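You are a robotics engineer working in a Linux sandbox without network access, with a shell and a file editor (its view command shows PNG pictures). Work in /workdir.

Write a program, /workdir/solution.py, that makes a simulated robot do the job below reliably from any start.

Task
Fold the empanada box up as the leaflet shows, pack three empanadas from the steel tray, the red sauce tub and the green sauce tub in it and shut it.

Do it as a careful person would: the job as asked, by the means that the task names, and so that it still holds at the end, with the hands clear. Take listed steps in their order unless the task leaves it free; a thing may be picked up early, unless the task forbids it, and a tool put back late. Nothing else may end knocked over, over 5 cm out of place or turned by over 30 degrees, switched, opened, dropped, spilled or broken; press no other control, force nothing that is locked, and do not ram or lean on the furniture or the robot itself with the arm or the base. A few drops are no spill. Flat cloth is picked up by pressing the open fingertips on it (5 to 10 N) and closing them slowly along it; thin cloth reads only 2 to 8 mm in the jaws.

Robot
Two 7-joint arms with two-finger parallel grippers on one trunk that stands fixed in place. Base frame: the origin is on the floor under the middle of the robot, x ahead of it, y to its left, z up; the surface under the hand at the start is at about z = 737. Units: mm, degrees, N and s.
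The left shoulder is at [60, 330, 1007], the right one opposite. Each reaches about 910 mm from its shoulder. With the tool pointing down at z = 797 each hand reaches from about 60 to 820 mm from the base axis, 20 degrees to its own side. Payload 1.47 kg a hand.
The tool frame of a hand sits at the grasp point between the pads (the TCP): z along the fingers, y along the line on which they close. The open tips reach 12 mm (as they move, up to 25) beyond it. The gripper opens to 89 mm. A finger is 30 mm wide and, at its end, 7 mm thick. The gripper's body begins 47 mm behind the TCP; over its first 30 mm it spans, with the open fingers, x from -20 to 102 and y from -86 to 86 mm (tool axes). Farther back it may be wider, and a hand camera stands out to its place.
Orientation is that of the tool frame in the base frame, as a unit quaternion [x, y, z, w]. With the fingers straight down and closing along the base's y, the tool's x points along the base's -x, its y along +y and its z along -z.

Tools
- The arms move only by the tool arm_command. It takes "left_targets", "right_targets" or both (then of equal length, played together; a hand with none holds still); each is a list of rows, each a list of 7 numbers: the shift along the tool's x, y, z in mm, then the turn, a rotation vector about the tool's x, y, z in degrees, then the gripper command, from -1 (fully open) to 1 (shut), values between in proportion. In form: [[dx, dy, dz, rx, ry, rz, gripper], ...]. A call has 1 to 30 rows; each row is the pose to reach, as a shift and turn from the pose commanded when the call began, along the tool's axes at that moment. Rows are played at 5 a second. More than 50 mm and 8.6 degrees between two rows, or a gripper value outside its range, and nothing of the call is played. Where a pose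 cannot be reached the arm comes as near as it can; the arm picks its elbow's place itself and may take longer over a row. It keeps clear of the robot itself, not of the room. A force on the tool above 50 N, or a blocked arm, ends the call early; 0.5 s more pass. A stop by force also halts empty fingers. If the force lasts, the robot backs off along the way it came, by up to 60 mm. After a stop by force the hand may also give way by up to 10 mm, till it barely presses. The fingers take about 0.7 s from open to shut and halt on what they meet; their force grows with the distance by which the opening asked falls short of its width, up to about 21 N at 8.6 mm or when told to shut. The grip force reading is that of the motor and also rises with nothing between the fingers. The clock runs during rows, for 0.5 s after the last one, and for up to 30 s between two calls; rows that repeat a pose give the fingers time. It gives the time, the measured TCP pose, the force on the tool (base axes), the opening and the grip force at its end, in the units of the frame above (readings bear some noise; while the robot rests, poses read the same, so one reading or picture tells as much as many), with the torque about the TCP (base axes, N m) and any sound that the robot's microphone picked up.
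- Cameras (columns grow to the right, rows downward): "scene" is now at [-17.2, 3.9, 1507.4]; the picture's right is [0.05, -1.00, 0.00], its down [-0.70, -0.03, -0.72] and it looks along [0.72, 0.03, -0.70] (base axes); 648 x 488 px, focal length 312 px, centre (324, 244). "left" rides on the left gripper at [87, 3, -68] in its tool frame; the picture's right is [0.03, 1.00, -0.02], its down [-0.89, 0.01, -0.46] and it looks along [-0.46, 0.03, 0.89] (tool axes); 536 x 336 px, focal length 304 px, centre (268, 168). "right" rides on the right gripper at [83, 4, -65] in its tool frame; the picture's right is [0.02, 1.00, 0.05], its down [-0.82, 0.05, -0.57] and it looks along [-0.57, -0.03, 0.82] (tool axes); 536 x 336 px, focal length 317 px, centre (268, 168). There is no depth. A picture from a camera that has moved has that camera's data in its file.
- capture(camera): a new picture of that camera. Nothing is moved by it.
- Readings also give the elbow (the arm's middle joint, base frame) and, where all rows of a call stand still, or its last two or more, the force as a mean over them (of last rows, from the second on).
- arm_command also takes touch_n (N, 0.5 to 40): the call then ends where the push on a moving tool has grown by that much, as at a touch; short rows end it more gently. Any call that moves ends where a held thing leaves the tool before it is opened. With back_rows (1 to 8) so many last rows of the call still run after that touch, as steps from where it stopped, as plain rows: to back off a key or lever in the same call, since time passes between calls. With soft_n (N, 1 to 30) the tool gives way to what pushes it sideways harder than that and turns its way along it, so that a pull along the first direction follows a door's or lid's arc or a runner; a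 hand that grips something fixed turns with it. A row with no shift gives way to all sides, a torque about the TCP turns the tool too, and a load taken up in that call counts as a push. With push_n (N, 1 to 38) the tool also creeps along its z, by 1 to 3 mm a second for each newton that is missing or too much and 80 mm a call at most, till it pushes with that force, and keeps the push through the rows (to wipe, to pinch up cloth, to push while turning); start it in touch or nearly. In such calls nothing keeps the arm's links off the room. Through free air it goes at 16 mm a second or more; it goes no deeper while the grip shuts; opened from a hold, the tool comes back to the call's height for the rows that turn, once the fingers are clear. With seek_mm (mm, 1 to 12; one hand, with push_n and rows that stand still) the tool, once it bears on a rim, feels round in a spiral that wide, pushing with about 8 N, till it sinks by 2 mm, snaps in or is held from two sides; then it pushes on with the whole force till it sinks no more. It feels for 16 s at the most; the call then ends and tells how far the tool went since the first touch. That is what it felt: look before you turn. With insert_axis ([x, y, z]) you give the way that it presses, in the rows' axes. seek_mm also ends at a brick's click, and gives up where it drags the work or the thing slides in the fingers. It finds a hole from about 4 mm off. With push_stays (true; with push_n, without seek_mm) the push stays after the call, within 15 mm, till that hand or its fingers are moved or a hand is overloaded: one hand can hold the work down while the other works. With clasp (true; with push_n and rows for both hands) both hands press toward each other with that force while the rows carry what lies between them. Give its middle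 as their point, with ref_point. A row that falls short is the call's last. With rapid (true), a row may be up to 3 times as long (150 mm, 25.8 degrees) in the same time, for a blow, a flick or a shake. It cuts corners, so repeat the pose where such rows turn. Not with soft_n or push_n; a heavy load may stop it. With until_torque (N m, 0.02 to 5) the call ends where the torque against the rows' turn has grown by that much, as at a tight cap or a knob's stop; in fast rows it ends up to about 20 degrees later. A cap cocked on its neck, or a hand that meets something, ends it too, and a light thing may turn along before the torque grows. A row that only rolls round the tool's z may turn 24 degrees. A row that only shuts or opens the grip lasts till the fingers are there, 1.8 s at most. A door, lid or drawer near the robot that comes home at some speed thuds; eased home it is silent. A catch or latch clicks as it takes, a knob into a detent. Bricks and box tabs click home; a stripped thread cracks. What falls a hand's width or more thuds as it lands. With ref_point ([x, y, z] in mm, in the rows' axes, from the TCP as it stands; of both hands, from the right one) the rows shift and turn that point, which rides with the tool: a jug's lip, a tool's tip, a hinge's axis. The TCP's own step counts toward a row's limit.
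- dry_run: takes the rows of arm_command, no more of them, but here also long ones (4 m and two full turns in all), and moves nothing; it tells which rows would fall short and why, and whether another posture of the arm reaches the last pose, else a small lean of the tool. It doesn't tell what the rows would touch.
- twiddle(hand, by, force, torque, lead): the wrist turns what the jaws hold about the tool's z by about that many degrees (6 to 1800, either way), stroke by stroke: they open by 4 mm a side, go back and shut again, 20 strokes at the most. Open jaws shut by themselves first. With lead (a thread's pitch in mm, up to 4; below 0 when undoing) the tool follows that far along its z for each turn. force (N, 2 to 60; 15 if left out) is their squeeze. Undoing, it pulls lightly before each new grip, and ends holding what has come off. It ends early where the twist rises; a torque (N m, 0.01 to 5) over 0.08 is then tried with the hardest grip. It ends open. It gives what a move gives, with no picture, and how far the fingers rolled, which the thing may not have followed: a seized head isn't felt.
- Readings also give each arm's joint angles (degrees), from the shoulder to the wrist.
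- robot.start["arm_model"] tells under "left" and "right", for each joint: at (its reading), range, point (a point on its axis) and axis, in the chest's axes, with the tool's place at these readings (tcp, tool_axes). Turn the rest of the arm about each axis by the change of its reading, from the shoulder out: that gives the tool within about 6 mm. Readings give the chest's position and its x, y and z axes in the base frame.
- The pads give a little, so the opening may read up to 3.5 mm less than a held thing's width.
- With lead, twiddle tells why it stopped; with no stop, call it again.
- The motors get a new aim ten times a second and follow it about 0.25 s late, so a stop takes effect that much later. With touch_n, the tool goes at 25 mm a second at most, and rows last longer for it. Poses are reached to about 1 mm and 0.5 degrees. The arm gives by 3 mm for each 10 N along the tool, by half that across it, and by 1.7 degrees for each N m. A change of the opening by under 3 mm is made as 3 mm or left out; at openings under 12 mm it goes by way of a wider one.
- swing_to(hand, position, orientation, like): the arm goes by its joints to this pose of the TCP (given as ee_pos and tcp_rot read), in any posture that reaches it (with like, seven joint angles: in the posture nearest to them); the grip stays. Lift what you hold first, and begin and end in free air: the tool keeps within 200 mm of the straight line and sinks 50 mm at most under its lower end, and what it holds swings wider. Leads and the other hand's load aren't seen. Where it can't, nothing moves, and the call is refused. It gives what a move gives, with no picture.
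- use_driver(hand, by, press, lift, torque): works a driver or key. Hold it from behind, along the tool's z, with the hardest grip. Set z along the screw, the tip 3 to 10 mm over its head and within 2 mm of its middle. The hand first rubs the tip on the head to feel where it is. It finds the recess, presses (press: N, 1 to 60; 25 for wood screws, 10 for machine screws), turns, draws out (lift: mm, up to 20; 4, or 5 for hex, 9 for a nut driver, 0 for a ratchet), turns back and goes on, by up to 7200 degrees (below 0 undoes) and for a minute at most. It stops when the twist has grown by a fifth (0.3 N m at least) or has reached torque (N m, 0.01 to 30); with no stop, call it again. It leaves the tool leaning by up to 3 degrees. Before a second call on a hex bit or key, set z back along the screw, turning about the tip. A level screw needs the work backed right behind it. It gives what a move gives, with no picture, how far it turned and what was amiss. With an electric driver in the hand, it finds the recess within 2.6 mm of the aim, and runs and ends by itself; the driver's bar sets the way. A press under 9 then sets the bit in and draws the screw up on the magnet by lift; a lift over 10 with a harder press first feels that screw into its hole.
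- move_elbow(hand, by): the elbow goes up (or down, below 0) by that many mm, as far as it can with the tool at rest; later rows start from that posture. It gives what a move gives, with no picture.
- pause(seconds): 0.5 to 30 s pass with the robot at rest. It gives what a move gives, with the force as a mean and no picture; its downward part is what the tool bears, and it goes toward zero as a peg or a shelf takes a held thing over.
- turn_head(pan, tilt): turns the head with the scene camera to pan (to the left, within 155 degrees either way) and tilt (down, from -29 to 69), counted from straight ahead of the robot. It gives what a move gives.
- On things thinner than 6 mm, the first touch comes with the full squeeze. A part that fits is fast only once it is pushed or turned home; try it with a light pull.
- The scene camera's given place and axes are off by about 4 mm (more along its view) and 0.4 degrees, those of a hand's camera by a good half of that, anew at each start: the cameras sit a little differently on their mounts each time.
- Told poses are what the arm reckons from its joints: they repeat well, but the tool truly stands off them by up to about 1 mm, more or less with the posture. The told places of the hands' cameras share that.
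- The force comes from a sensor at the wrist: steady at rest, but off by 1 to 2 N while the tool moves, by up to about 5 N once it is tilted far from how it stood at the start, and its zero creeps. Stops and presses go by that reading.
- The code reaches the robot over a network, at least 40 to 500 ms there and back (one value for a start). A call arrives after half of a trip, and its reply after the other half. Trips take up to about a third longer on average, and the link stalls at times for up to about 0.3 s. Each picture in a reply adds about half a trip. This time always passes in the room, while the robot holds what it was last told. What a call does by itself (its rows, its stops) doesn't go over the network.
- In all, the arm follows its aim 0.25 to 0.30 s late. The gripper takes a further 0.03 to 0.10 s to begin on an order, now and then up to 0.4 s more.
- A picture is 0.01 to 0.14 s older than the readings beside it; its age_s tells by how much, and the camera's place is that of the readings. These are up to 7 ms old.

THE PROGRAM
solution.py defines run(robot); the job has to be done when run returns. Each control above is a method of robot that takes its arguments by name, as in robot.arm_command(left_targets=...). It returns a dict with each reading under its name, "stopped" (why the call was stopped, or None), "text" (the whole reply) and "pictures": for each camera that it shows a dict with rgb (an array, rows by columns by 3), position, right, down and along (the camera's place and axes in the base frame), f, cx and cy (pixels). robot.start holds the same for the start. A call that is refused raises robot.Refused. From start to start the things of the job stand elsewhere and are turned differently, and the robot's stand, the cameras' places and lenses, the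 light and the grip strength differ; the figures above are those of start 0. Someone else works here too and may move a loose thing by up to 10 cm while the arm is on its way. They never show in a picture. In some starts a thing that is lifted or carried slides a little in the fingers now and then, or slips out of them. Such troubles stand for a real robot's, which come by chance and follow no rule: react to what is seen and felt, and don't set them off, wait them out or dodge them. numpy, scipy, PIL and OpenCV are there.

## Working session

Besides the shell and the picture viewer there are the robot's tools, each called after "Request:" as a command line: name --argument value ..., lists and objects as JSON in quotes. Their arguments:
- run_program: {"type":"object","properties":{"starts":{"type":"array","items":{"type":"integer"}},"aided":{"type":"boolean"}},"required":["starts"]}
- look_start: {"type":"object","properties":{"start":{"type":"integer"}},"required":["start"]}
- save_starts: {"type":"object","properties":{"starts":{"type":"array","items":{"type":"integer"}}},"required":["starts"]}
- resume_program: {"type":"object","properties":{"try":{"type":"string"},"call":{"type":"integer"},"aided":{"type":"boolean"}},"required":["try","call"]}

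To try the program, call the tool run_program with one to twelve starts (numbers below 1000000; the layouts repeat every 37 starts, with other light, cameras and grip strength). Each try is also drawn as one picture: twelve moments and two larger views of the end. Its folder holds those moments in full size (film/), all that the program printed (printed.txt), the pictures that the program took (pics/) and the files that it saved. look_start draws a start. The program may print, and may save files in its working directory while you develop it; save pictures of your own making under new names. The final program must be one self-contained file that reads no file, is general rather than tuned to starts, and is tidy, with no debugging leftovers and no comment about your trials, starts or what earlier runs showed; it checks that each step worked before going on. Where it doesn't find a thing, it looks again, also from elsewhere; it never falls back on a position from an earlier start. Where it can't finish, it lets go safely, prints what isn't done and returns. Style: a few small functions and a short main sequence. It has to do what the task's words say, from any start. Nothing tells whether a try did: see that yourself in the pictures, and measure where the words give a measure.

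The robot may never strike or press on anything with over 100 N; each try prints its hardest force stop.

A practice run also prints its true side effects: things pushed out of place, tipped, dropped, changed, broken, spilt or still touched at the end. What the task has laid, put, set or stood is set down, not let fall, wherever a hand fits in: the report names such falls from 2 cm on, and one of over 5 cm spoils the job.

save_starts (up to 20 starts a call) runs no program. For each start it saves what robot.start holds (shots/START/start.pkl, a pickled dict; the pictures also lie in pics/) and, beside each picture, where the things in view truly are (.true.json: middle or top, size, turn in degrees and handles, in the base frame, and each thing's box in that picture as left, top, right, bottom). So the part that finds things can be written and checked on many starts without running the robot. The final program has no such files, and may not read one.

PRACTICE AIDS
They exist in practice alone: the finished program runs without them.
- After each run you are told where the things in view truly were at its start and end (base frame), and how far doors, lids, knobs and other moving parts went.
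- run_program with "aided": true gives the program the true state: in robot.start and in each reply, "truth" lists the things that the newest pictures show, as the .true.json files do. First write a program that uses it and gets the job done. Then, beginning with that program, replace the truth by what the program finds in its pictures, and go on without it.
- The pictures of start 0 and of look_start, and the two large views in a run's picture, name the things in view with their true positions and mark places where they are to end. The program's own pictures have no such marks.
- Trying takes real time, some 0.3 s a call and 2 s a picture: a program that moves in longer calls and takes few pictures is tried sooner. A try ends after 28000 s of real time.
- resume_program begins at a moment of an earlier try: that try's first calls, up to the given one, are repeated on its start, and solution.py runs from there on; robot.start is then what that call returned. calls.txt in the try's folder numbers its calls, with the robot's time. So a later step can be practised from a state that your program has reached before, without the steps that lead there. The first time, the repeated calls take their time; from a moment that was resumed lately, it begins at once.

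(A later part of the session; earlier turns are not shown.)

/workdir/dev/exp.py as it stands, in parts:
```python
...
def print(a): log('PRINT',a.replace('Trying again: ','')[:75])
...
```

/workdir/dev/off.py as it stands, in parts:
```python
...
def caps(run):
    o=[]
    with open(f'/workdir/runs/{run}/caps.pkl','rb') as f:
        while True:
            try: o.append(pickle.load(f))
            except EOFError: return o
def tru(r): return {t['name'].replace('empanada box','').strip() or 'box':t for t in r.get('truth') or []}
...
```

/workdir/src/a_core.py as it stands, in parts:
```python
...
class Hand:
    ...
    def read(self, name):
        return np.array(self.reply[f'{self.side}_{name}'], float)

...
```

```bash
cd /workdir && cat src/d_fold.py
```

```text
# ---------------------------------------------------------------- moving and holding the box

def drag_flat(rig, box, table, *goals):
    """Slides the flat blank through the goal frames under one fingertip of each hand."""
    def ease(hand, spot):
        """The finger has to stay over the table and within reach."""
        points = [frame.world(spot) for frame in (box, *goals)]
        return min(min(table.local(p)[0] - 30, 720 - hand.stretch(p), 40) for p in points) - abs(spot[0]) / 10

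    for hand, y, away in ((rig.left, box.D + box.H, Y), (rig.right, -box.D / 2 - box.H / 2, -Y)):
        spot = max((vec(x, y, 12) for x in range(-75, 76, 15)), key=lambda spot: ease(hand, spot))
        hand.travel(box.pose(spot, upright(-away, 20, away), 0, tip(0, -HALF_FINGER)), box.origin[2] + 90)
        hand.touch_down(20)
    places = [np.r_[box.origin, box.yaw]] * 4
    for goal in goals:
        way = np.r_[goal.origin, goal.yaw] - places[-1]
        count = 2 + int(max(np.linalg.norm(way[:3]) / 6, abs(way[3]) / 1.2))
        places += list(places[-1] + np.linspace(0, way, count)[1:])
    rig.slide(*[[Frame(place[:3], place[3]).pose(box.local(hand.p), box.axes.T @ hand.R, 0, 0 * Z) for place in places]
                for hand in rig.hands], 7)
    box.origin, box.yaw = goals[-1].origin.copy(), goals[-1].yaw
    for hand in rig.hands:
        hand.shift(8 * Z, step=4)


def clear_of_tray(table, tray, box, ahead):
    """How far along the table's edge the box must stay, if it reaches this far ahead of its middle."""
    rim = table.local(border(tray.world(TRAY_CORNERS)))
    return rim[rim[:, 0] < box.W + 2 * box.H + 20, 1].max(initial=-300) + ahead + 20


def bring_to_edge(rig, box, table, tray):
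    """Lays the blank along the table's edge, so that a finger can get under its near side."""
    def spare_reach(y):
        """The left wrist must keep off its shoulder, the right one near enough to its own."""
        left, right = table.world([(box.H - 20, y + 220, 210), (box.H - 20 + box.W / 2, y - box.D / 2, 285)])
        return min(np.linalg.norm(left - SHOULDER['left']) - 280, 705 - np.linalg.norm(right - SHOULDER['right']))

    along = max(clear_of_tray(table, tray, box, box.D / 2 + 2 * box.H + 7), max(range(120, 400, 10), key=spare_reach))
    room = table.world(vec(0, along - 60, 0))[0] - PLATFORM
    overhang = np.clip(room - 30, 14, 22)
    goal = Frame(table.world(vec(box.W / 2 + box.H - overhang, along, 0)), table.yaw)
    for _ in range(5):
        x, y, _ = table.local(box.origin)
        hook = -table.local(box.world(vec(-box.W / 2 - box.H, 30 - box.D / 2, 0)))[0]
        if abs(hook - overhang) < 6 and abs(box.yaw - table.yaw) < 3.5 and -15 < y - along < 30:
            return
        by_way_of = (Frame(table.world(vec(x, along, 0)), box.yaw) if y < along - 15
                     else Frame(goal.world((y - along) * Y), goal.yaw))
        with rig.attempt():
            drag_flat(rig, box, table, by_way_of, goal)
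        survey(rig, rig.right, box, -40)
    raise Failed("the blank did not come to the table's edge")


def pin(hand, box):
    """Holds the blank down by its base with the shut fingers."""
    hand.travel(box.pose(vec(10, box.D / 2 - 40, 12), upright(X, 15, Y)), box.origin[2] + 100)
    hand.touch_down(20)
    hand.press(30)
    for _ in range(4):
        force = hand.read('wrist_force')
        if np.linalg.norm(force[:2]) < 4 and force[2] > 22:
            break
        hand.press(30, 0.55 * force * vec(1, 1, 0))


def side_hold(box, side, end=1):
    """Where and how a hand grips a side wall from the back (end 1) or from the front (end -1)."""
    return vec(side * box.W / 2, 30 * end, box.H - 27), upright(-end * Y, 45, end * Y)


def front_hold(box):
    """Where and how the right hand grips the rolled front wall."""
    return vec(0, 2.5 - box.D / 2, box.H - 22), upright(X)


def hold(hand, box, wall, grip, thickest=4):
    if hand.holds != wall:
        if hand.holds:
            hand.release()
        hand.travel(box.pose(*grip, 46, tip()), box.origin[2] + 115)
        hand.pinch(wall, thickest)


def hold_side(hand, box, side):
    hold(hand, box, f'{SIDES[side]} side', side_hold(box, side, 1 if hand.side == 'left' else -1))


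def hold_front(right, box):
    hold(right, box, 'front wall', front_hold(box), 8.5)


def tip_back(left, box, side, start, end):
    """Tips the blank, held by a side wall, about the lid's crease."""
    hold_side(left, box, side)
    left.move(*[box.pitched(-angle, box.D / 2 + box.H).pose(*side_hold(box, side))
                for angle in np.linspace(start, end, 11)])


def draw_near(rig, box):
    """Draws the blank toward the robot by its near side, if the right wrist would not reach its far side."""
    lack = np.linalg.norm(box.world(vec(box.W / 2 + 40, -box.D / 2 - 190, 220)) - SHOULDER['right']) - 685
    if lack > 0:
        with rig.attempt():
            hold_side(rig.left, box, -1)
            box.origin = box.world(-min(lack + 10, 40) * X)
            rig.left.move(box.pose(*side_hold(box, -1)), step=4)
        survey(rig, rig.right, box, -70)


def best_place(rig, box, table, tray, wrists):
    """The place on the table, near to the right arm, where the left wrist reaches these points of the box frame."""
    def merit(frame):
        points = frame.world([(0, box.D / 2 + 130, 290), *wrists])
        left = np.linalg.norm(points - SHOULDER['left'], axis=1)
        right = np.linalg.norm(frame.world((0, -box.D / 2 - 240, 200)) - SHOULDER['right'])
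        spare = min(*(left - 290), *(655 - left), *(points[:, 0] - 170), right - 280,
                    700 - rig.right.stretch(frame.world(-box.D / 2 * Y)), 25)
        return spare - (rig.right.stretch(frame.origin) + abs(frame.yaw - table.yaw)) / 10

    nearest = max(clear_of_tray(table, tray, box, box.D / 2 + 25), table.local(vec(450, 70, 0))[1])
    return max((Frame(table.world(vec(x + (box.W + box.D * abs(sind(turn))) / 2, nearest + y, 0)), table.yaw + turn)
                for x in (14, 34, 54, 74) for y in range(0, 300, 15) for turn in range(-12, 19, 6)), key=merit)


def carry(rig, box, table, tray, *wrists):
    """Takes the box by its front wall to the best place for the next steps."""
    goal = best_place(rig, box, table, tray, wrists)
    for _ in range(4):
        if distance(box, goal) < 8 and abs(box.yaw - goal.yaw) < 3:
            return
        with rig.attempt():
            hold_front(rig.right, box)
            rig.right.move(*[frame.pitched(angle, -box.D / 2).pose(*front_hold(box))
                             for frame, angle in ((box, 8), (goal, 8), (goal, 0))], step=8, turn=2)
            box.origin, box.yaw = goal.origin.copy(), goal.yaw
        survey(rig, rig.left, box, 200, 460)
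    raise Failed('the box could not be moved within reach')


# ---------------------------------------------------------------- the leaflet's steps

def fold_near_side(rig, box, overbend):
    """The left hand pins the base; one pad of the right hand lifts the overhanging side and lays it over."""
    right, R, gap = rig.right, rot(X, 20) @ upright(Y, 14.5, -X), 87
    rig.left.park()
    pin(rig.left, box)
    survey(rig, right, box, -90)

    def pad(angle, off=0):
        along, inward = rot(Y, angle) @ -X, rot(Y, angle) @ Z
        p = along * (box.H - 3) + 12 * (R[:, 2] if R[:, 2] @ inward < 0 else -along)
        return box.pose(vec(-box.W / 2, 30 - box.D / 2, 0) + p + off, R, gap, tip(gap, 0, -gap / 2))

    start = max(box.angle['near side'] - 30, 0)
    right.travel(pad(start, vec(-10, 0, 25)), box.origin[2] + 120)
    right.shift(-25 * Z, step=8)
    right.move(pad(start), step=3)
    right.move(*[pad(angle) for angle in np.r_[start:40:3, np.linspace(max(start, 40), overbend, 15)]])
    right.dwell()
    right.move(*[pad(angle) for angle in np.linspace(overbend, 55, 12)])
    right.shift(80 * Z)
    rig.left.shift(30 * Z, step=10)


def roll_panel(hand, frame, crease, axis, spot, R, start, overbend):
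    """Pinches a panel at a spot, rolls it about its crease, waits for the crease to set and lets go."""
    def holding(angle, gap=0.0):
        return frame.pose(crease + rot(axis, angle) @ spot, rot(axis, angle) @ R, gap, tip())

    hand.move(holding(start, hand.gap), step=15)
    hand.pinch('panel')
    hand.move(*[holding(angle) for angle in np.linspace(start, overbend, 30)])
    hand.dwell()
    hand.move(*[holding(angle) for angle in np.linspace(overbend, 0.62 * overbend, 12)])
    hand.release()


def approach(hand, frame, crease, axis, spot, R, start, height, gap=56):
    """Brings the open jaws in line with a panel, just short of it."""
    turn = rot(axis, start)
    hand.travel(frame.pose(crease + turn @ (spot - 60 * R[:, 2]), turn @ R, gap), height)


def fold_far_side(rig, box, overbend):
    """With the blank tipped up, the right hand takes the far side by its front ear and rolls it over."""
    hinge = (box.pitched(-21, box.D / 2 + box.H), vec(box.W / 2, 0, 1), -Y,
             vec(box.H - 16, -box.D / 2 - 25, 0), upright(X, 90, -Y), box.angle['far side'])
    approach(rig.right, *hinge, box.origin[2] + 190)
    tip_back(rig.left, box, -1, 0, 21)
    roll_panel(rig.right, *hinge, overbend + 4)
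    tip_back(rig.left, box, -1, 21, 0)


def fold_ear(rig, box, overbend, side, end):
    """One finger sweeps the ear inward while the other backs the side wall."""
    if end < 0:
        hold_side(rig.left, box, side)
    else:
        hold_front(rig.right, box)
    hand, corner = rig.right if end < 0 else rig.left, vec(side * box.W / 2, end * (box.D / 2 - CARD), 28)

    def finger(angle, wide=0):
        inward = 44 * sind(angle) + 1 - wide
        gap = max(inward + 2, 13)
        return box.pose(corner + vec(-side * inward, end * 44 * cosd(angle), 0), upright(-end * Y, 35, end * Y), gap,
                        tip(gap, HALF_FINGER, side * end * gap / 2))

    hand.travel(finger(-45, 35 if side < 0 else 3), box.origin[2] + 130)
    hand.move(*[finger(angle) for angle in np.linspace(45, overbend, 14)], step=9)
    hand.dwell()
    hand.move(*[finger(angle) for angle in np.linspace(overbend, 60, 8)])
    hand.shift(70 * Z, step=20)


def raise_front(rig, box):
    """Gets the back of a finger under the front wall, stands it up and tips its inner part over the ears."""
    right, H, r = rig.right, box.H, 2 * box.H - 12

    def pusher(y, z, lean=25, gap=H - 6):
        return box.pose(vec(0, y - box.D / 2, z), upright(X, lean, -Y), gap, tip(gap, 0, -gap / 2 - 7))

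    right.travel(pusher(-2 * H - 15, 56, 45, 0), box.origin[2] + 160)
    tip_back(rig.left, box, 1, 0, 15)
    right.move(pusher(-2 * H + 24, 56, 45, 0), step=10)
    tip_back(rig.left, box, 1, 15, 0)
    way = [pusher(-r * cosd(a), r * sind(a), np.interp(a, (50, 90), (45, 25)), np.interp(a, (50, 90), (0, H - 6)))
           for a in range(42, 91, 6)]
    right.move(*way, *[pusher(3 + (H - 9) * cosd(a), H + 2 + (H - 18) * sind(a)) for a in range(90, -1, -15)], step=8)


def roll_front(rig, box, _):
    """Rolls the front wall over the ears and pinches its foot home."""
    right, H = rig.right, box.H

    def closer(angle, off=0):
        """One pad backs the front wall, the other draws the inner wall in."""
        r, lean = H - np.interp(angle, (0, 60), (15, 10)), np.interp(angle, (0, 60), (25, 0))
        gap = (5 + r * cosd(angle)) / cosd(lean)
        return box.pose(vec(0, 4 + r * cosd(angle) - box.D / 2, H + 3 - r * sind(angle)) + off,
                        upright(X, lean, -Y), gap, tip(gap, 0, -gap / 2))

    def foot(gap, lean=0):
        return box.pose(vec(0, -1 - box.D / 2, 7), upright(X, lean, -Y), gap, tip(gap, 0, max(gap, 7) / 2))

    if box.angle['front'] < 30:
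        raise_front(rig, box)
    else:
        hold_side(rig.left, box, 1)
        right.travel(closer(0, vec(0, -50, 20)), box.origin[2] + 150)
    right.move(*[closer(angle) for angle in range(10, 61, 10)], foot(24), foot(14), step=8)
    for lean in (5, 7, 9, 9):
        right.move(foot(0), foot(0), foot(0), foot(0, lean), foot(0), turn=2)
        right.dwell()
        if right.opening() < 7.5:
            break
    right.pinch('front wall', 8.5)
    right.release()


def seat_tabs(rig, box):
    """Presses on the rolled wall until both tabs have clicked into their slots."""
    left, right = rig.hands
    for x, force in ((0, 10), (-50, 18), (50, 18), (0, 30), (-50, 30), (50, 30)):
        with rig.attempt():
            hold_side(left, box, 1)
            right.travel(box.pose(vec(x, 3.5 - box.D / 2, box.H + 16), upright(X, 15, -X)), box.origin[2] + 110)
            right.touch_down(22)
            right.press(force)
            right.shift(40 * Z, step=10)
        if rig.clicks >= 2:
            box.angle.update({name: 90.0 for name, angle in box.angle.items() if angle > 45})
            left.release()
            right.park()
            return
        survey(rig, right, box, -70)
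    raise Failed('the tabs did not click home')


def on_lid(box, angle, far):
    """A point of the lid's middle line, with the back wall upright and the lid bent by the angle."""
    return vec(0, box.D / 2 + 1, box.H + 3) + rot(X, angle) @ Z * far


def span(box, front, back):
    """The waypoint that puts the two fingertips on two points of the box's middle plane."""
    line = back - front
    return box.pose((front + back) / 2, upright(X, heading(line[1:]), -Y), np.linalg.norm(line))


def straddle(box, angle, off=0.0):
    """One finger on the back wall, the other on the lid."""
    low = np.interp(angle, (36, 90), (14, 24))
    far = np.sqrt(80 ** 2 - (low * sind(angle)) ** 2) - low * cosd(angle)
    return span(box, on_lid(box, angle, far) + off * Y, on_lid(box, 0, -low) + off * Y)


def behind(box, angle, far):
    """The backs of the shut fingers on an arc round the back wall's crease."""
    return box.pose(box.D / 2 * Y + rot(X, angle) @ Y * far, upright(X, 45, Y), 0, tip(0, 0, 7))


def stand_back_up(left, box, length):
    """Lifts the lid from behind and pushes the back wall upright."""
    left.move(*[behind(box, angle, length - np.interp(angle, (45, 80), (18, 50))) for angle in range(19, 85, 5)],
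              straddle(box, 28, 45), straddle(box, 28), step=11)


def lean_away(right, box):
    """Opens the hold on the front wall and leans out of the lid's way; the outer finger keeps the box from sliding."""
    right.holds = None
    right.move(*[box.pose(vec(0, -1 - box.D / 2, box.H - 22), upright(X, lean, -Y), gap, tip(gap, 0, gap / 2))
                 for lean, gap in ((0, 7), (0, 16), (15, 24), (30, 28), (44, 28))], step=3, turn=4)


def raise_back(rig, box, _):
    """Tips the box to get a finger under the lid, then creases back wall and lid; an uncreased lid sinks back."""
    (left, right), length = rig.hands, box.D + 2 * box.H - 13
    tipped = [box.pitched(angle, -box.D / 2).pose(*front_hold(box)) for angle in np.linspace(0, 25, 11)]
    bend = [straddle(box, angle) for angle in range(30, 67, 3)]
    left.park()
    left.travel(behind(box, 17, length + 40), box.origin[2] + 150)
    hold_front(right, box)
    right.move(*tipped)
    left.move(behind(box, 19, length - 18), step=10)
    right.move(*tipped[::-1])
    stand_back_up(left, box, length)
    lean_away(right, box)
    left.move(*bend)
    left.dwell()
    left.move(*bend[::-1], straddle(box, 30, 130), step=7)


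def lid_frame(box):
    """Origin on the lid's crease, y along the lid, z out of its inner face."""
    return Frame(box.panels()['lid'][1], box.yaw, box.angle['back'] + box.angle['lid'])


def fold_wing(rig, box, overbend, side):
    """Takes a wing by its front end and rolls it over onto the lid."""
    hinge = (lid_frame(box), vec(side * (box.W / 2 - 4), box.D - 47, 0), -side * Y, side * 47 * X,
             rot(Z, 7 * side) @ upright(X, 90, Y), box.angle[f'{SIDES[side]} wing'])
    hold_front(rig.right, box)
    rig.left.park()
    approach(rig.left, *hinge, box.origin[2] + 340)
    roll_panel(rig.left, *hinge, overbend + 5)


def fold_flap(rig, box, overbend):
    """Takes the flap by its edge and folds it in; it must stay springy, to hold the lid shut."""
    hinge = lid_frame(box), vec(25, box.D - 7, 0), X, (box.H - 30) * Y, upright(X, 90, Y), box.angle['flap']
    hold_side(rig.right, box, -1)
    rig.left.park()
    approach(rig.left, *hinge, box.origin[2] + 340, 76)
    roll_panel(rig.left, *hinge, overbend + 3)


def fold(rig, box, name, aim, action, *args):
    """Bends a crease past its aim, so that it springs back to it, and looks whether it has."""
    overbend = aim / SET
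    for slack in (6, 8, 10, 15):
        with rig.attempt():
            action(rig, box, overbend, *args)
            box.angle = box.bent(name, aim)
        if name in ('back', 'flap') or 'wing' in name:
            survey(rig, rig.left, box, 200, 460, dict.fromkeys(('back', 'lid', name, 'flap')))
        elif 'back' in name:
            survey(rig, rig.left, box, 60, 340, [name])
        else:
            survey(rig, rig.right, box, -70, 310, [name])
        if box.angle[name] > aim - slack:
            return
        if box.angle[name] > 0.8 * aim:
            overbend = min(overbend * aim / box.angle[name], 160)
    raise Failed(f'the {name} did not stay folded')


def fold_walls(rig, box):
    fold(rig, box, 'near side', 90, fold_near_side)
    draw_near(rig, box)
    fold(rig, box, 'far side', 85, fold_far_side)
    for side in (-1, 1):
        fold(rig, box, f'{SIDES[side]} front ear', 87, fold_ear, side, -1)
    fold(rig, box, 'front', 88, roll_front)
    seat_tabs(rig, box)


def fold_lid(rig, box, table, tray):
    behind_ears = [(side * (box.W / 2 + 65), box.D / 2 + 190, 250) for side in SIDES]
    carry(rig, box, table, tray, *behind_ears, (0, 1.5 * box.D + 2 * box.H + 190, 300))
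    for side in (-1, 1):
        fold(rig, box, f'{SIDES[side]} back ear', 90, fold_ear, side, 1)
    fold(rig, box, 'back', 38, raise_back)
    over_wings = lid_frame(box).world([(side * box.W / 2, 470, 0) for side in SIDES])
    carry(rig, box, table, tray, *box.local(over_wings))
    for side in (1, -1):
        fold(rig, box, f'{SIDES[side]} wing', 92, fold_wing, side)
    fold(rig, box, 'flap', 55, fold_flap)
    carry(rig, box, table, tray, (0, 1.5 * box.D + box.H + 200, 300))
    rig.let_go()
```

```bash
cd /workdir && cat src/e_pack.py src/f_main.py; cat dev/full.py; cat dev/exp.py; cat dev/mk.sh; cat dev/off.py
```

```text
# ---------------------------------------------------------------- packing

def food_in_view(rig, hand, spot):
    """The empanadas and tubs that the hand's camera sees around a spot."""
    view, white = rig.view(hand.side), rig.white[hand.side]
    return [*find_empanadas(view, spot, white), *find_tubs(view, spot, white)]


def food_under(rig, hand, spot, height):
    with suppress(Failed):
        hand.hover(spot, height)
    return food_in_view(rig, hand, spot)


def is_inside(box, item):
    return (abs(box.local(item.origin)[:2]) < vec(box.W, box.D) / 2 - 15).all()


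def food_in_box(rig, hand, box):
    return [item for item in food_under(rig, hand, box.world(vec(20, 15, CARD)), 328) if is_inside(box, item)]


def finger_room(item, others, box, tray):
    """The free way beyond an item's faces, toward its -y and +y; a tall tub meets the finger where it is thicker."""
    rims = [other.rim(1 if other.kind == 'empanada' else 1.27) for other in others if not is_among(other, [item])]
    rims.append(border(box.panels()['base'][2]))
    if item.kind == 'empanada':
        rims.append(border(tray.world(0.8 * TRAY_CORNERS)))
    x, y, _ = item.local(np.vstack(rims)).T
    return [max((way * y)[(abs(x) < 19) & (way * y > 0)].min(initial=80) - item.width / 2, 0) for way in (-1, 1)]


def choose(rig, hand, box, tray, kind):
    """The item of a kind outside the box that is easiest to grip, and its neighbours."""
    middle = tray.origin * vec(1, 1, 0) + (box.origin[2] + 4) * Z
    for offset in ((0, 0), (0, 150), (130, 0), (-130, 0), (0, -150)):
        items = [item for item in food_under(rig, hand, middle + vec(*offset, 0), 350) if not is_inside(box, item)]
        wanted = [item for item in items if item.kind == kind]
        if wanted:
            return max(wanted, key=lambda item: sum(finger_room(item, items, box, tray))), items
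    raise Failed(f'no {kind} was found')


def look_closely(rig, hand, rough, others):
    """The item and its neighbours as they lie now."""
    close = food_under(rig, hand, rough.origin, 220)
    for item in close:
        if item.kind == rough.kind and is_among(item, [rough]):
            return item, close + [other for other in others if not is_among(other, close)]
    raise Failed(f'the {rough.kind} is no longer where it was seen')


def berth(box, item, packed):
    """Where an item is to lie: empanadas along the sides and the back, tubs in the room between them."""
    w, d, r = box.W / 2, box.D / 2, item.width / 2
    if item.kind == 'empanada':
        x, y = w - 16 - r, 17 + item.length / 2 - d
        spots = [Frame(box.world(p), box.yaw + yaw) for p, yaw in
                 ((vec(x, y, CARD), 90), (vec(-x, y, CARD), -90), (vec(0, d - 11 - r, CARD), 180))]
        return max(spots, key=lambda spot: min([60] + [distance(spot, other) for other in packed]))
    spots = box.world([(x, y, CARD) for x in np.linspace(r + 30 - w, w - r - 30, 25)
                       for y in np.linspace(r + 18 - d, d - r - 7, 35)])
    free = np.min([[-cv2.pointPolygonTest(other.rim()[:, :2].astype(np.float32), spot[:2], True) - r + 3
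                    for spot in spots] for other in packed], 0)
    if item.kind != FOOD[-1]:
        apart = np.linalg.norm(spots[:, None] - spots, axis=2) - 2 * r
        free = np.minimum(free, np.minimum(apart, free).max(1))
    return Frame(spots[free.argmax()], box.yaw + 90)


def best_grip(hand, item, others, goal, box, tray):
    """The tool's axes in the item's frame and the fingers' room; a tub's frame is turned to suit."""
    ways = []
    for item.yaw in [item.yaw] if item.kind == 'empanada' else range(0, 360, 15):
        room = finger_room(item, others, box, tray)
        for R in (upright(X), upright(-X)):
            roll = max(abs(hand.wrist_roll(*frame.pose(0, R)[:2])) for frame in (item, goal))
            ways.append((min(*room, 25) - roll / 20, item.yaw, R, room))
    _, item.yaw, R, room = max(ways, key=lambda way: way[0])
    return R, room


def feel_way(hand, item, *waypoints):
    """Moves slowly among the food, and gives up at a touch."""
    for p, R, gap in waypoints:
        if hand.move((p, R, gap), step=2.5, touch_n=3 if gap == hand.gap else 6):
            raise Failed(f'a finger did not get down beside the {item.kind}')


def surround_tub(hand, item, R):
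    above, around = [item.pose(z * Z, R, item.width + 12) for z in (40, 15)]
    hand.travel(above, item.origin[2] + 100)
    feel_way(hand, item, around)


def surround_empanada(hand, item, R, room):
    """Eases an empanada away from its nearest neighbour and brings the fingertips round it, just off the tray."""
    tight = 1 if room[1] < room[0] else -1
    draw = max(min(18 - min(room), max(room) - 19), 0)
    first = np.clip((min(room) - 7) / 2, -1.5, 4)
    second = max(min(first, min(room) - 8), -draw / 2)
    easing = [(-3 - draw, 13), (second, 13), (second, 8), (-1 - draw, 7)] if min(room) < 18 else []

    def jaws(near, z, far=draw + 4):
        """Pads this far beyond the tight and the roomy face, tips this high."""
        return item.pose(vec(0, tight * (near - far) / 2, z), R, item.width + near + far)

    hand.travel(jaws(first, 40), item.origin[2] + 100)
    feel_way(hand, item, jaws(first, 14 if tight > 0 else 20), *[jaws(*at) for at in easing])
    for near, z, far in ((4, 7, 4), (-1, 8.5, 2), (-6, 8.5, 7)):
        feel_way(hand, item, jaws(near - draw, z, far + draw))
        hand.touch_down(15, 2.5)
        if item.local(hand.p + hand.R @ tip(hand.gap))[2] < 4:
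            hand.shift(tip(item.width - 4) - tip(hand.gap) + 3.5 * Z)
            item.origin = item.world(tight * (min(near, 0) - draw) * Y)
            return
    raise Failed('the fingertips did not reach the tray')


def squeeze(hand, item):
    """Closes the jaws a little more each time, until they hold the item gently; pastry gives more than a tub."""
    give = 6.4 if item.kind == 'empanada' else 4
    for gap in item.width - np.arange(give, 12, 1.4):
        hand.shift(0, gap + give + 1)
        hand.move((hand.p, hand.R, gap), (hand.p, hand.R, gap))
        if hand.read('grip_force') > 3.3 and hand.opening() > gap + 1:
            hand.holds = item.kind
            return
    raise Failed(f'the {item.kind} was not between the fingers')


def set_down(hand, box, waypoint):
    """Carries the item over the walls and lowers it; lets go only if it got all the way down."""
    p, R, gap = waypoint
    above = p + (box.H + 8) * Z
    hand.travel((above, R, gap), above[2])
    for _ in range(2):
        hand.touch_down(hand.p[2] - p[2] + 8, 2)
        if hand.p[2] < p[2] + 14:
            hand.release(6, 60)
            return True
        hand.shift(6 * Z)
    return False


def bring_over(rig, hand, item, others, goal, box, tray):
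    """Lays an item in its berth; an empanada rim first, so that the knuckles lean away from the wall."""
    R, room = best_grip(hand, item, others, goal, box, tray)
    if item.kind == 'empanada':
        surround_empanada(hand, item, R, room)
    else:
        surround_tub(hand, item, R)
    if not any(distance(seen, item) < 12 for seen in food_in_view(rig, hand, item.origin)):
        raise Failed(f'the {item.kind} has moved')
    squeeze(hand, item)
    grip = item.local(hand.p), R, hand.gap, 0 * Z
    hand.shift(35 * Z, step=9)
    if not set_down(hand, box, goal.pitched(-15 * (item.kind == 'empanada'), item.width / 2).pose(*grip)):
        set_down(hand, box, item.pose(*grip))
        raise Failed(f'the {item.kind} did not get down into the box')


def pack(rig, box, tray):
    """Brings over what the box still lacks; what has slipped into it is picked up and laid properly."""
    hand = rig.left if rig.right.stretch(box.origin) > max(700, rig.left.stretch(tray.origin) + 70) else rig.right
    filled = []
    for _ in range(5 * len(FOOD)):
        survey(rig, hand, box, 15, 330)
        inside = food_in_box(rig, hand, box)
        packed = [item for item in inside if is_among(item, [Frame(box.world(p), 0) for p in filled])]
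        stray = [item for item in inside if item not in packed]
        lacking = [kind for kind in FOOD if [item.kind for item in packed].count(kind) < FOOD.count(kind)]
        if not lacking:
            return
        with rig.attempt():
            rough, others = (stray[0], inside) if stray else choose(rig, hand, box, tray, lacking[0])
            item, others = look_closely(rig, hand, rough, others)
            goal = berth(box, item, packed)
            bring_over(rig, hand, item, others, goal, box, tray)
            filled.append(box.local(goal.origin))
    raise Failed(f'the box still lacks: {", ".join(sorted(set(lacking)))}')


# ---------------------------------------------------------------- shutting

def block_front(right, box):
    """Sets the shut fingers before the front wall, so that the box cannot slide."""
    stop = box.pose(vec(0, -box.D / 2 - 2, box.H - 12), upright(X, 55, -Y), 0, tip(0, 0, -7))
    right.travel((stop[0] - 25 * box.axes[:, 1], *stop[1:]), box.origin[2] + 130)
    right.move(stop, step=8)


def shut_lid(rig, box):
    """The left hand stands the back wall up and lowers the lid; the right hand tucks the flap in."""
    (left, right), lid, flap = rig.hands, box.D - 6, box.H - 6

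    def cup(height, inset):
        """One finger holds the lid's edge at this height over the walls, the other bends the flap."""
        angle = np.degrees(np.arccos(height / lid))
        edge = on_lid(box, angle, lid)
        down = np.sqrt(max((flap - 14) ** 2 - (edge[1] + box.D / 2 - inset) ** 2, 0))
        return span(box, vec(0, inset - box.D / 2, max(edge[2] - down, box.H + 11)), on_lid(box, angle, lid - 28))

    for hand in rig.hands:
        hand.park()
    block_front(right, box)
    left.travel(behind(box, 19, box.H + lid + 30), box.origin[2] + 300)
    stand_back_up(left, box, box.H + lid)
    if left.move(*[straddle(box, angle) for angle in range(30, 73, 3)], touch_n=12):
        raise Failed('a wing met a side wall')
    right.shift(-50 * box.axes[:, 1])
    if right.travel(cup(flap + 35, -22), box.origin[2] + box.H + 130, touch_n=12):
        raise Failed('the lid stands too high')
    right.move(*[cup(*at) for at in ((flap + 12, -14), (flap + 12, -8), (flap + 12, 2), (flap + 12, 16), (flap, 15),
                                     (flap - 15, 11), (15, 6), (10, -15), (-1, -15))], step=5, turn=4)
    right.dwell()
    right.shift(50 * Z, step=8)
    left.release(0)
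    left.park()


def shut(rig, box):
    """Shuts the lid until it stays down and hides the food."""
    for _ in range(3):
        with rig.attempt():
            shut_lid(rig, box)
            box.angle.update(back=88.0, lid=92.0, flap=88.0)
        survey(rig, rig.right, box, -40, 330, ('lid',))
        if 84 < box.angle['lid'] < 104 and not food_in_box(rig, rig.right, box):
            return
    raise Failed('the lid did not stay down')


# ---------------------------------------------------------------- the job

def run(robot):
    rig, undone = Rig(robot), 'folded, packed or shut'
    try:
        box, scene = measure_blank(rig)
        table = find_table_edge(scene, box)
        tray = look_for_tray(rig, scene, box, table)
        bring_to_edge(rig, box, table, tray)
        fold_walls(rig, box)
        fold_lid(rig, box, table, tray)
        undone = 'packed or shut'
        pack(rig, box, tray)
        undone = 'shut'
        shut(rig, box)
    except Failed as trouble:
        print(f'The box is not {undone}: {trouble}.')
    rig.let_go()
_bte=bring_to_edge
def bring_to_edge(rig,box,table,tray):
    rig.robot.ref=box
    log('box %.1f %.1f %.1f z%.1f'%(box.W,box.D,box.H,box.origin[2]),'table',table.origin[0],round(table.yaw,1),'tray',fm(tray.origin),tray.yaw)
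    WORLD.update(table=(table.origin,table.yaw),tray=(tray.origin,tray.yaw))
    _bte(rig,box,table,tray)
def main(robot,rig): _run(robot); robot.look('end')
NAMES={'left side':'near side','right side':'far side','left front ear':'near front ear','right front ear':'far front ear','left back ear':'near back ear','right back ear':'far back ear','front wall':'front','wall top':'top','inner wall':'inner','back wall':'back','lid':'lid','left lid wing':'near wing','right lid wing':'far wing','lid flap':'flap'}
def short(n): return ''.join(w[0] for w in n.split()) if ' ' in n else n
import pickle,copy,traceback,builtins
def print(a): log('PRINT',a.replace('Trying again: ','')[:75])
CHEAT=False; WORLD={}
_refit=refit; QS=[]
def refit(*a): QS.append(_refit(*a)); return QS[-1]
_survey=survey
def survey(rig,hand,box,*a,**k):
    r=rig.robot; before=copy.deepcopy(box.__dict__); r.truth={}; n0=r.__dict__.get('n',0)
    QS.clear()
    try: _survey(rig,hand,box,*a,**k); q=QS[-1]
    finally:
        if len(QS)>1: log('#%d LOST'%n0,fm(np.array(QS)*10))
        with open('surveys.pkl','ab') as f: pickle.dump(dict(n0=n0,n=r.n,before=before,after=copy.deepcopy(box.__dict__),args=a,world=WORLD,error=rig.error,white=rig.white,truth=r.truth,holds=[(h.holds,h.gap,h.lens,h.squint) for h in rig.hands]),f)
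    o='%.0f #%d survey q%.2f'%(r.t,r.n,q or 0); T={NAMES[n]:t['now'] for n,t in r.truth.items() if n in NAMES}
    if 'box' in r.truth:
        p,yaw=r.true_frame(); d=box.local(p); o+=' at(%d,%d,%.0f) err(%.1f,%.1f,%.1f)'%(*p[:2],yaw,*d[:2],yaw-box.yaw)+(' TILT%s'%r.truth['box']['tilt'] if r.truth['box']['tilt'] else '')
        if CHEAT and np.linalg.norm(d[:2])>4: box.origin[:2]=p[:2]; box.yaw=yaw; o+=' CHEAT'
    for n,v in box.angle.items():
        t=T.get(n)
        if n in('top','inner'): continue
        if (n in('back','lid') and t is not None and abs(t-r.seen.get(n+'.',0))>3) or (len(a)>2 and n in list(a[2])[:1] and (n in('lid','back') or abs(v-before['angle'][n])>5)) or (t is not None and abs(t-v)>7.5):
            o+=' %s=%.0f/%s'%(short(n),v,'?' if t is None else round(t))
            if t is not None: r.seen[n+'.']=t
            if CHEAT and t is not None and abs(t-v)>8: box.angle[n]=t; o+='CHEAT'
    if '=' in o or q<.7 or 'box' in r.truth and (np.linalg.norm(d[:2])>2.5 or np.linalg.norm(p-r.seen.get('at',0))>6): log(o)
    if 'box' in r.truth: r.seen['at']=p
    return q
_surround=surround_empanada
def surround_empanada(right,item,R,room):
    r=right.robot; t=min(r.items,key=lambda i:np.linalg.norm(i['centre']-item.origin)) if r.items else None
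    n=r.n
    try: _surround(right,item,R,room)
    except Failed:
        log('#%d take'%n,item.kind,'room',fm(room),'tip',fm(item.local(right.p+right.R@tip(right.opening()))),(right.reply['stopped'] or '')[11:18],fm(right.read('wrist_force'))); raise
_squeeze=squeeze
def squeeze(right,item): _squeeze(right,item); right.robot.__dict__.setdefault('pinches',[]).append('%.0fN'%right.read('grip_force'))
_sd=set_down
def set_down(h,box,w):
    x=_sd(h,box,w); h.robot.pinches.append('(%.0f)'%((h.p+60*h.R[:,2]*x)[2]-w[0][2])); return x
_pinch=Hand.pinch
def pinch(s,*a):
    try: _pinch(s,*a)
    finally: s.robot.__dict__.setdefault('pinches',[]).append(round(s.opening(),1))
Hand.pinch=pinch
_arrive=Hand.arrive
def arrive(s,reply,w,pushed):
    why=_arrive(s,reply,w,pushed)
    if why=='it fell short':
        p,R=s.measured(); r=s.robot
        log('#%d SHORT'%r.n,s.side,'>'.join(f.name for f in traceback.extract_stack()[-6:-2]),'aim',w[0].round(),'off',(p-w[0]).round(),np.linalg.norm(rotvec(R.T@w[1])).round(),'J',s.read('joint angles').round(),'wrist %d'%np.linalg.norm(w[0]-247*w[1][:,2]-SHOULDER[s.side]))
    return why
Hand.arrive=arrive
_run=run
def run(robot):
    robot=Spy(robot); rig=None; Hand.robot=robot
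    if not all(k in (robot.start.get('pictures') or {}) for k in SHOULDER):
        robot.start=dict(robot.pause(seconds=.5)); robot.start['pictures']={k:robot.capture(camera=k)['pictures'][k] for k in SHOULDER}
    try: rig=Rig(robot); main(robot,rig)
    except Exception as e:
        log('#%d FAIL'%robot.n,' > '.join('%s:%d'%(f.name,f.lineno) for f in traceback.extract_tb(e.__traceback__)[1:]),repr(e)[:260])
        for h in rig.hands: log(h.side,h.p.round(),'J',h.read('joint angles').round(),'F',h.read('wrist_force')); robot.capture(camera=h.side)
        robot.look('end')
    log('pinches',*robot.__dict__.get('pinches',[]))
def trace(robot,k=4):
    """moves in short calls and looks after each"""
    robot.verbose=True; _m=Hand.move
    def move(s,*w,step=40.,turn=8.,**o):
        if o or not robot.verbose: return _m(s,*w,step=step,turn=turn,**o)
        todo=list(s.steps(w,step,turn))
        for i in range(0,len(todo),k): _m(s,*todo[i:i+k],step=50,turn=8.5); robot.look()
    Hand.move=move
_fiv=food_in_view
def food_in_view(rig,hand,spot):
    o=_fiv(rig,hand,spot)
    if hand.p[2]<spot[2]+60: rig.robot.__dict__.setdefault('pinches',[]).append('d%.0f'%min([99]+[np.linalg.norm((i.origin-spot)[:2]) for i in o]))
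    if hand.p[2]<spot[2]+60: o+=[Frame(t['centre'],0) for t in rig.robot.items]
    return o
#!/bin/bash
# build an experiment: sources + debug + stdin
cd /workdir; cat src/[a-y]_*.py dev/dbg.py dev/exp.py - > solution.py; python3 -m py_compile solution.py; python3 dev/names.py
# offline helpers
import glob,pickle,sys,time
for f in sorted(glob.glob('/workdir/src/[a-y]_*.py')): exec(compile(open(f).read(),f,'exec'))
np.set_printoptions(precision=1,suppress=True,linewidth=220)
def caps(run):
    o=[]
    with open(f'/workdir/runs/{run}/caps.pkl','rb') as f:
        while True:
            try: o.append(pickle.load(f))
            except EOFError: return o
def tru(r): return {t['name'].replace('empanada box','').strip() or 'box':t for t in r.get('truth') or []}
def montage(ims,cols,out='/workdir/pics/a.png',scale=1):
    h=max(i.shape[0] for i in ims); w=max(i.shape[1] for i in ims)
    ims=[np.pad(i if i.ndim==3 else np.dstack([i]*3),((0,h-i.shape[0]),(0,w-i.shape[1]),(0,0))) for i in ims]
    while len(ims)%cols: ims.append(ims[0]*0)
    m=np.vstack([np.hstack(ims[i:i+cols]) for i in range(0,len(ims),cols)])[...,::-1].astype('u1')
    cv2.imwrite(out,cv2.resize(m,None,fx=scale,fy=scale,interpolation=cv2.INTER_AREA))
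def view_of(r,err):
    k=list(r['pictures'])[0]; p=r['pictures'][k]
    if 'left_ee_pos' not in r:
        r=dict(r)
        for h in SHOULDER:
            q,R=SHOULDER[h]*vec(1,1.8,1)+vec(260,0,110),upright(X)
            if h==k: side=unit(np.cross(Z,p['right'])*-1); side=unit(np.cross(Z,p['right'])); R=upright(side,20,-side); q=p['position']-R@vec(85,2,-67)
            r.update({h+'_ee_pos':q,h+'_tcp_rot':Rotation.from_matrix(R).as_quat(),h+'_finger_gap':89,h+'_elbow':SHOULDER[h]*vec(-1,1.31,1.25)})
    return View(p,k,err[k],dict(left=r,right=r))
def views_of(C,err): return [view_of(r,err) for n,t,r in C]
def errs(): return {k:np.zeros(6) for k in('scene','left','right')}
def draw(box,v,z=2,crop=True):
    im=cv2.resize(v.rgb,None,fx=z,fy=z,interpolation=cv2.INTER_CUBIC).clip(0,255).astype('u1'); e=Edges(box,v); P=box.panels()
    at=v.project(e.points(P)); f,a,w=e.search(P,2); m=abs(((at-f)*a).sum(1))
    for p,s,ww,mm in zip(at,e.seen,w,m):
        if s: cv2.circle(im,tuple(int(x) for x in (p*z-.5)*16),int(16*1.3),(0,160,0) if ww>.4 and mm<1.5 else (255,0,0),-1,cv2.LINE_AA,4)
    if crop and v.name=='scene':
        c=(at.mean(0)*z).astype(int); x0=max(0,c[0]-int(134*z)); y0=max(0,c[1]-int(84*z)); im=im[y0:y0+int(168*z),x0:x0+int(268*z)]
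    return im
```

```bash
cd /workdir && ls runs/103_start132 | head; cat runs/103_start132/printed.txt | cut -c1-260 | tail -32; cat dev/show.py; cat dev/dbg.py
```

```text
calls.txt
caps.pkl
film
film.png
log.txt
pics
printed.txt
solution.py
surveys.pkl
# show.py RUN n1 n2 ... : pictures of the captures at or before these calls
exec(open('/workdir/dev/off.py').read())
C=caps(sys.argv[1]); ims=[]
for a in sys.argv[2:]:
    n,_,r=[c for c in C if c[0]<=int(a)][-1]; k,p=list(r['pictures'].items())[0]; im=p['rgb'].copy()
    if k=='scene': im=cv2.resize(im[90:350,130:545],(536,336))
    cv2.putText(im,'%d %s'%(n,k),(4,16),0,.55,(255,0,255),2); ims.append(im)
montage(ims,min(3,len(ims)) if len(ims)!=4 else 2)

# ======== development only
np.set_printoptions(precision=1,suppress=True,linewidth=200)
def log(*a):
    with open('log.txt','a') as f: f.write(' '.join(map(str,a))+'\n')
def fm(v): return ','.join('%.1f'%x for x in np.ravel(v))
class Spy:
    def __init__(s,robot):
        s.r=robot; s.start=robot.start; s.Refused=robot.Refused; s.truth={}; s.seen={}; s.verbose=False; s.ref=Frame((0,0,0),0); s.t=0; s.items=[]
        s.take(robot.start)
    def take(s,r):
        s.t=r.get('t',s.t)
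        its=[t for t in r.get('truth') or [] if t['name'] in('empanada','sauce tub')]
        if its: s.items=its
        for t in r.get('truth') or []:
            s.truth[t['name'].replace('empanada box','').strip() or 'box']=t
    def news(s):
        o=[]
        for n,t in sorted(s.truth.items()):
            x=None
            if 'now' in t: x='%s=%d'%(''.join(w[0] for w in n.split()),round(t['now'])); s.seen.setdefault(n,x.split('=')[0]+'=0')
            if n=='box': x='box(%d,%d,%d)y%.0f t%s'%(*t['centre'],t['yaw'],t['tilt'])
            if x and s.seen.get(n)!=x: o.append(x); s.seen[n]=x
        return ' '.join(o)
    def note(s,*a): log('%.0f'%s.t,*a,s.news())
    def __getattr__(s,name):
        f=getattr(s.r,name)
        def g(**kw):
            r=f(**kw); s.take(r); s.n=s.__dict__.get('n',0)+1
            if name=='capture':
                import pickle
                with open('caps.pkl','ab') as fh: pickle.dump((s.n,s.__dict__.get('tag',''),{**s.__dict__.get('last',s.start),**r}),fh)
            if 'left_ee_pos' in r: s.last=r
            if r.get('heard'): s.__dict__.setdefault('pinches',[]).append('#%d:%dc'%(s.n,r['heard'].count('click')))
            extra={k:v for k,v in r.items() if not k.startswith(('left','right','chest','head','stop')) and k not in('t','text','truth','pictures','taken','heard')}
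            extra={k:v for k,v in extra.items() if not re.search(r'up to \d N',k)}
            st=r.get('stopped') or ''
            for w in ('thud','crack'):
                if w in r.get('text',''): i=r['text'].index(w); log('SOUND',r['text'][max(0,i-30):i+30].replace('\n','|'))
            if 'as much as was asked' in st: st='TOUCH'
            if name=='arm_command' and (s.verbose or extra or st not in('','TOUCH')):
                for h in('left','right'):
                    if h+'_targets' in kw:
                        F=np.array(r[h+'_wrist_force'])@s.ref.axes
                        s.note('#%d'%s.n,h[0],fm(s.ref.local(r[h+'_ee_pos'])),'F',fm(F),'g%.0f'%r[h+'_finger_gap'],st[11:75],*extra)
            elif extra and name not in('dry_run','capture'): s.note(name,extra)
            return r
        return g
    def look(s,tag=''):
        s.capture(camera='scene'); x=s.news()
        if x or tag: log('%.0f #%d look'%(s.t,s.n),tag,x)
    def true_frame(s):
        t=s.truth['box']; yaw=t['yaw']
        return vec(*t['centre'][:2],t['foot_top_z'][0]),yaw
```

```bash
cd /workdir && cat runs/103_start132/log.txt | cut -c1-260 | tail -22; python3 - <<'E'
exec(open('dev/off.py').read())
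C=caps('103_start132')
print([(n,list(r['pictures'])[0][0]) for n,_,r in C if n>330])
for n,_,r in C:
    T=tru(r)
    if n>330 and 'box' in T: print(n,np.round(T['box']['centre']),T['box']['yaw'],end='; ')
E
```

```text
96 #47 survey q0.97 at(503,239,-3) err(0.4,-0.2,-0.3)
293 #139 r -0.2,-89.4,35.0 F 0.5,1.7,3.0 g24 row 8 (right hand): the held thing left the tool; the commanded  box(494,244,747)y-3 t0 fw=90 iw=54 lfe=91 ls=90 rbe=-1 rfe=90 rs=90 wt=102
354 #167 survey q0.93 at(511,193,2) err(-0.8,-0.5,0.1)
467 #207 survey q0.87 at(513,194,2) err(0.5,-2.8,0.2) front=79/89 back=44/42 lid=30/32
482 #215 survey q0.91 at(479,164,-4) err(0.1,-3.2,0.0)
518 #231 survey q0.89 at(478,164,-4) err(-0.7,-1.3,-0.0) back=38/39
559 #247 survey q0.89 at(479,164,-4) err(-0.1,-1.4,0.2) back=38/40
610 #268 survey q0.90 at(479,164,-4) err(-1.5,-2.2,0.1) back=39/38
817 #406 survey q0.93 at(479,164,-4) err(-0.2,-2.6,0.1)
PRINT the green tub has moved.
852 #432 survey q0.91 at(479,164,-4) err(-0.2,-2.5,0.1)
PRINT the green tub did not get down into the box.
#468 LOST 3.6,9.0
934 #487 survey q0.90 at(449,286,-3) err(-0.1,-2.1,-0.1)
#510 SHORT right survey>survey>hover>travel aim [449. 262. 975.] off [   1.    9. -107.] 38.0 J [ 48.  75.  55.  23. -52.  91. -19.] wrist 627
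#513 SHORT right food_in_box>food_under>hover>travel aim [449. 262. 975.] off [ -2.   8. -89.] 38.0 J [ 48.  73.  54.  22. -51.  93. -20.] wrist 627
#515 SHORT right choose>food_under>hover>travel aim [ 493. -172.  999.] off [ -46.  441. -101.] 69.0 J [ 49.  72.  53.  22. -51.  93. -20.] wrist 410
#517 SHORT right choose>food_under>hover>travel aim [499. -31. 999.] off [-53. 299. -82.] 56.0 J [ 48.  70.  51.  23. -48.  94. -20.] wrist 471
PRINT no empanada was found.
1091 #572 survey q0.97 at(449,289,-3) err(0.2,-1.6,-0.2) back=89/88 lid=90/94 nw=80/89
1111 #585 look end bw=88 box(449,289,746)y-3 t0 fw=89 iw=92 lbe=90 llw=89 l=94 lf=86 rbe=90 rlw=91 wt=87
pinches 2.0 2.0 2.0 6.3 #153:2c 6.3 6.3 2.0 2.0 2.0 2.0 d99 6N (-1) d6 5N (-2) d4 6N (8) d1 5N (-1) d99 d1 6N (62) (7) d1 5N (4)
[(335, 'r'), (347, 'r'), (348, 's'), (351, 'r'), (354, 'r'), (357, 'r'), (368, 'r'), (379, 'r'), (380, 's'), (383, 'r'), (386, 'r'), (389, 'r'), (393, 'r'), (405, 'r'), (406, 's'), (409, 'r'), (412, 'r'), (415, 'r'), (419, 'r'), (431, 'r'), (432, 's'), (435, 'r'), (438, 'r'), (441, 'r'), (445, 'r'), (472, 'r'), (473, 's'), (482, 's'), (486, 'r'), (487, 's'), (490, 'r'), (493, 'r'), (496, 'r'), (500, 'r'), (511, 'r'), (512, 's'), (514, 'r'), (516, 'r'), (518, 'r'), (521, 'r'), (524, 'r'), (527, 'r'), (539, 'r'), (540, 's'), (543, 'r'), (571, 'r'), (572, 's'), (575, 'r'), (585, 's')]
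335 [479. 164. 746.] -4.0; 347 [479. 164. 746.] -4.0; 348 [479. 164. 746.] -4.0; 351 [479. 164. 746.] -4.0; 354 [479. 164. 746.] -4.0; 357 [479. 164. 746.] -4.0; 368 [479. 164. 746.] -4.0; 379 [479. 164. 746.] -4.0; 380 [479. 164. 746.] -4.0; 383 [479. 164. 746.] -4.0; 386 [479. 164. 746.] -4.0; 389 [479. 164. 746.] -4.0; 393 [479. 164. 746.] -4.0; 405 [479. 164. 746.] -4.0; 406 [479. 164. 746.] -4.0; 409 [479. 164. 746.] -4.0; 412 [479. 164. 746.] -4.0; 415 [479. 164. 746.] -4.0; 419 [479. 164. 746.] -4.0; 431 [479. 164. 746.] -4.0; 432 [479. 164. 746.] -4.0; 435 [479. 164. 746.] -4.0; 438 [479. 164. 746.] -4.0; 441 [479. 164. 746.] -4.0; 445 [479. 164. 746.] -4.0; 472 [449. 286. 746.] -3.0; 473 [449. 286. 746.] -3.0; 482 [449. 286. 746.] -3.0; 486 [449. 286. 746.] -3.0; 487 [449. 286. 746.] -3.0; 490 [449. 286. 746.] -3.0; 493 [449. 286. 746.] -3.0; 496 [449. 286. 746.] -3.0; 500 [449. 286. 746.] -3.0; 511 [449. 286. 746.] -3.0; 512 [449. 286. 746.] -3.0; 514 [449. 286. 746.] -3.0; 516 [449. 286. 746.] -3.0; 518 [449. 286. 746.] -3.0; 521 [449. 286. 746.] -3.0; 524 [449. 286. 746.] -3.0; 527 [449. 286. 746.] -3.0; 539 [449. 286. 746.] -3.0; 540 [449. 286. 746.] -3.0; 543 [449. 286. 746.] -3.0; 571 [449. 289. 746.] -3.0; 572 [449. 289. 746.] -3.0; 575 [449. 289. 746.] -3.0; 585 [449. 289. 746.] -3.0; 
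```

```bash
cd /workdir && sed -n '443,475p' runs/103_start132/calls.txt | cut -c1-200; python3 dev/show.py 103_start132 409 435 445 472 473 490
```

```text
443 865.5 s arm_command
444 868.2 s arm_command
445 868.4 s capture
446 869.7 s arm_command
447 871.0 s arm_command
448 872.5 s arm_command
449 875.8 s arm_command
450 876.7 s arm_command
451 877.8 s arm_command
452 878.7 s arm_command
453 880.3 s arm_command
454 881.2 s arm_command
455 884.5 s arm_command
456 885.4 s arm_command
457 890.1 s arm_command
458 891.2 s arm_command
459 892.8 s arm_command
460 894.5 s arm_command
461 895.5 s arm_command
462 897.2 s arm_command
463 898.1 s arm_command
464 899.1 s arm_command
465 900.2 s arm_command
466 901.1 s swing_to
467 904.7 s arm_command
468 905.8 s swing_to
469 910.5 s arm_command
470 911.4 s arm_command
471 912.3 s arm_command
472 912.4 s capture
473 912.6 s capture
474 913.9 s arm_command
475 915.8 s arm_command
```

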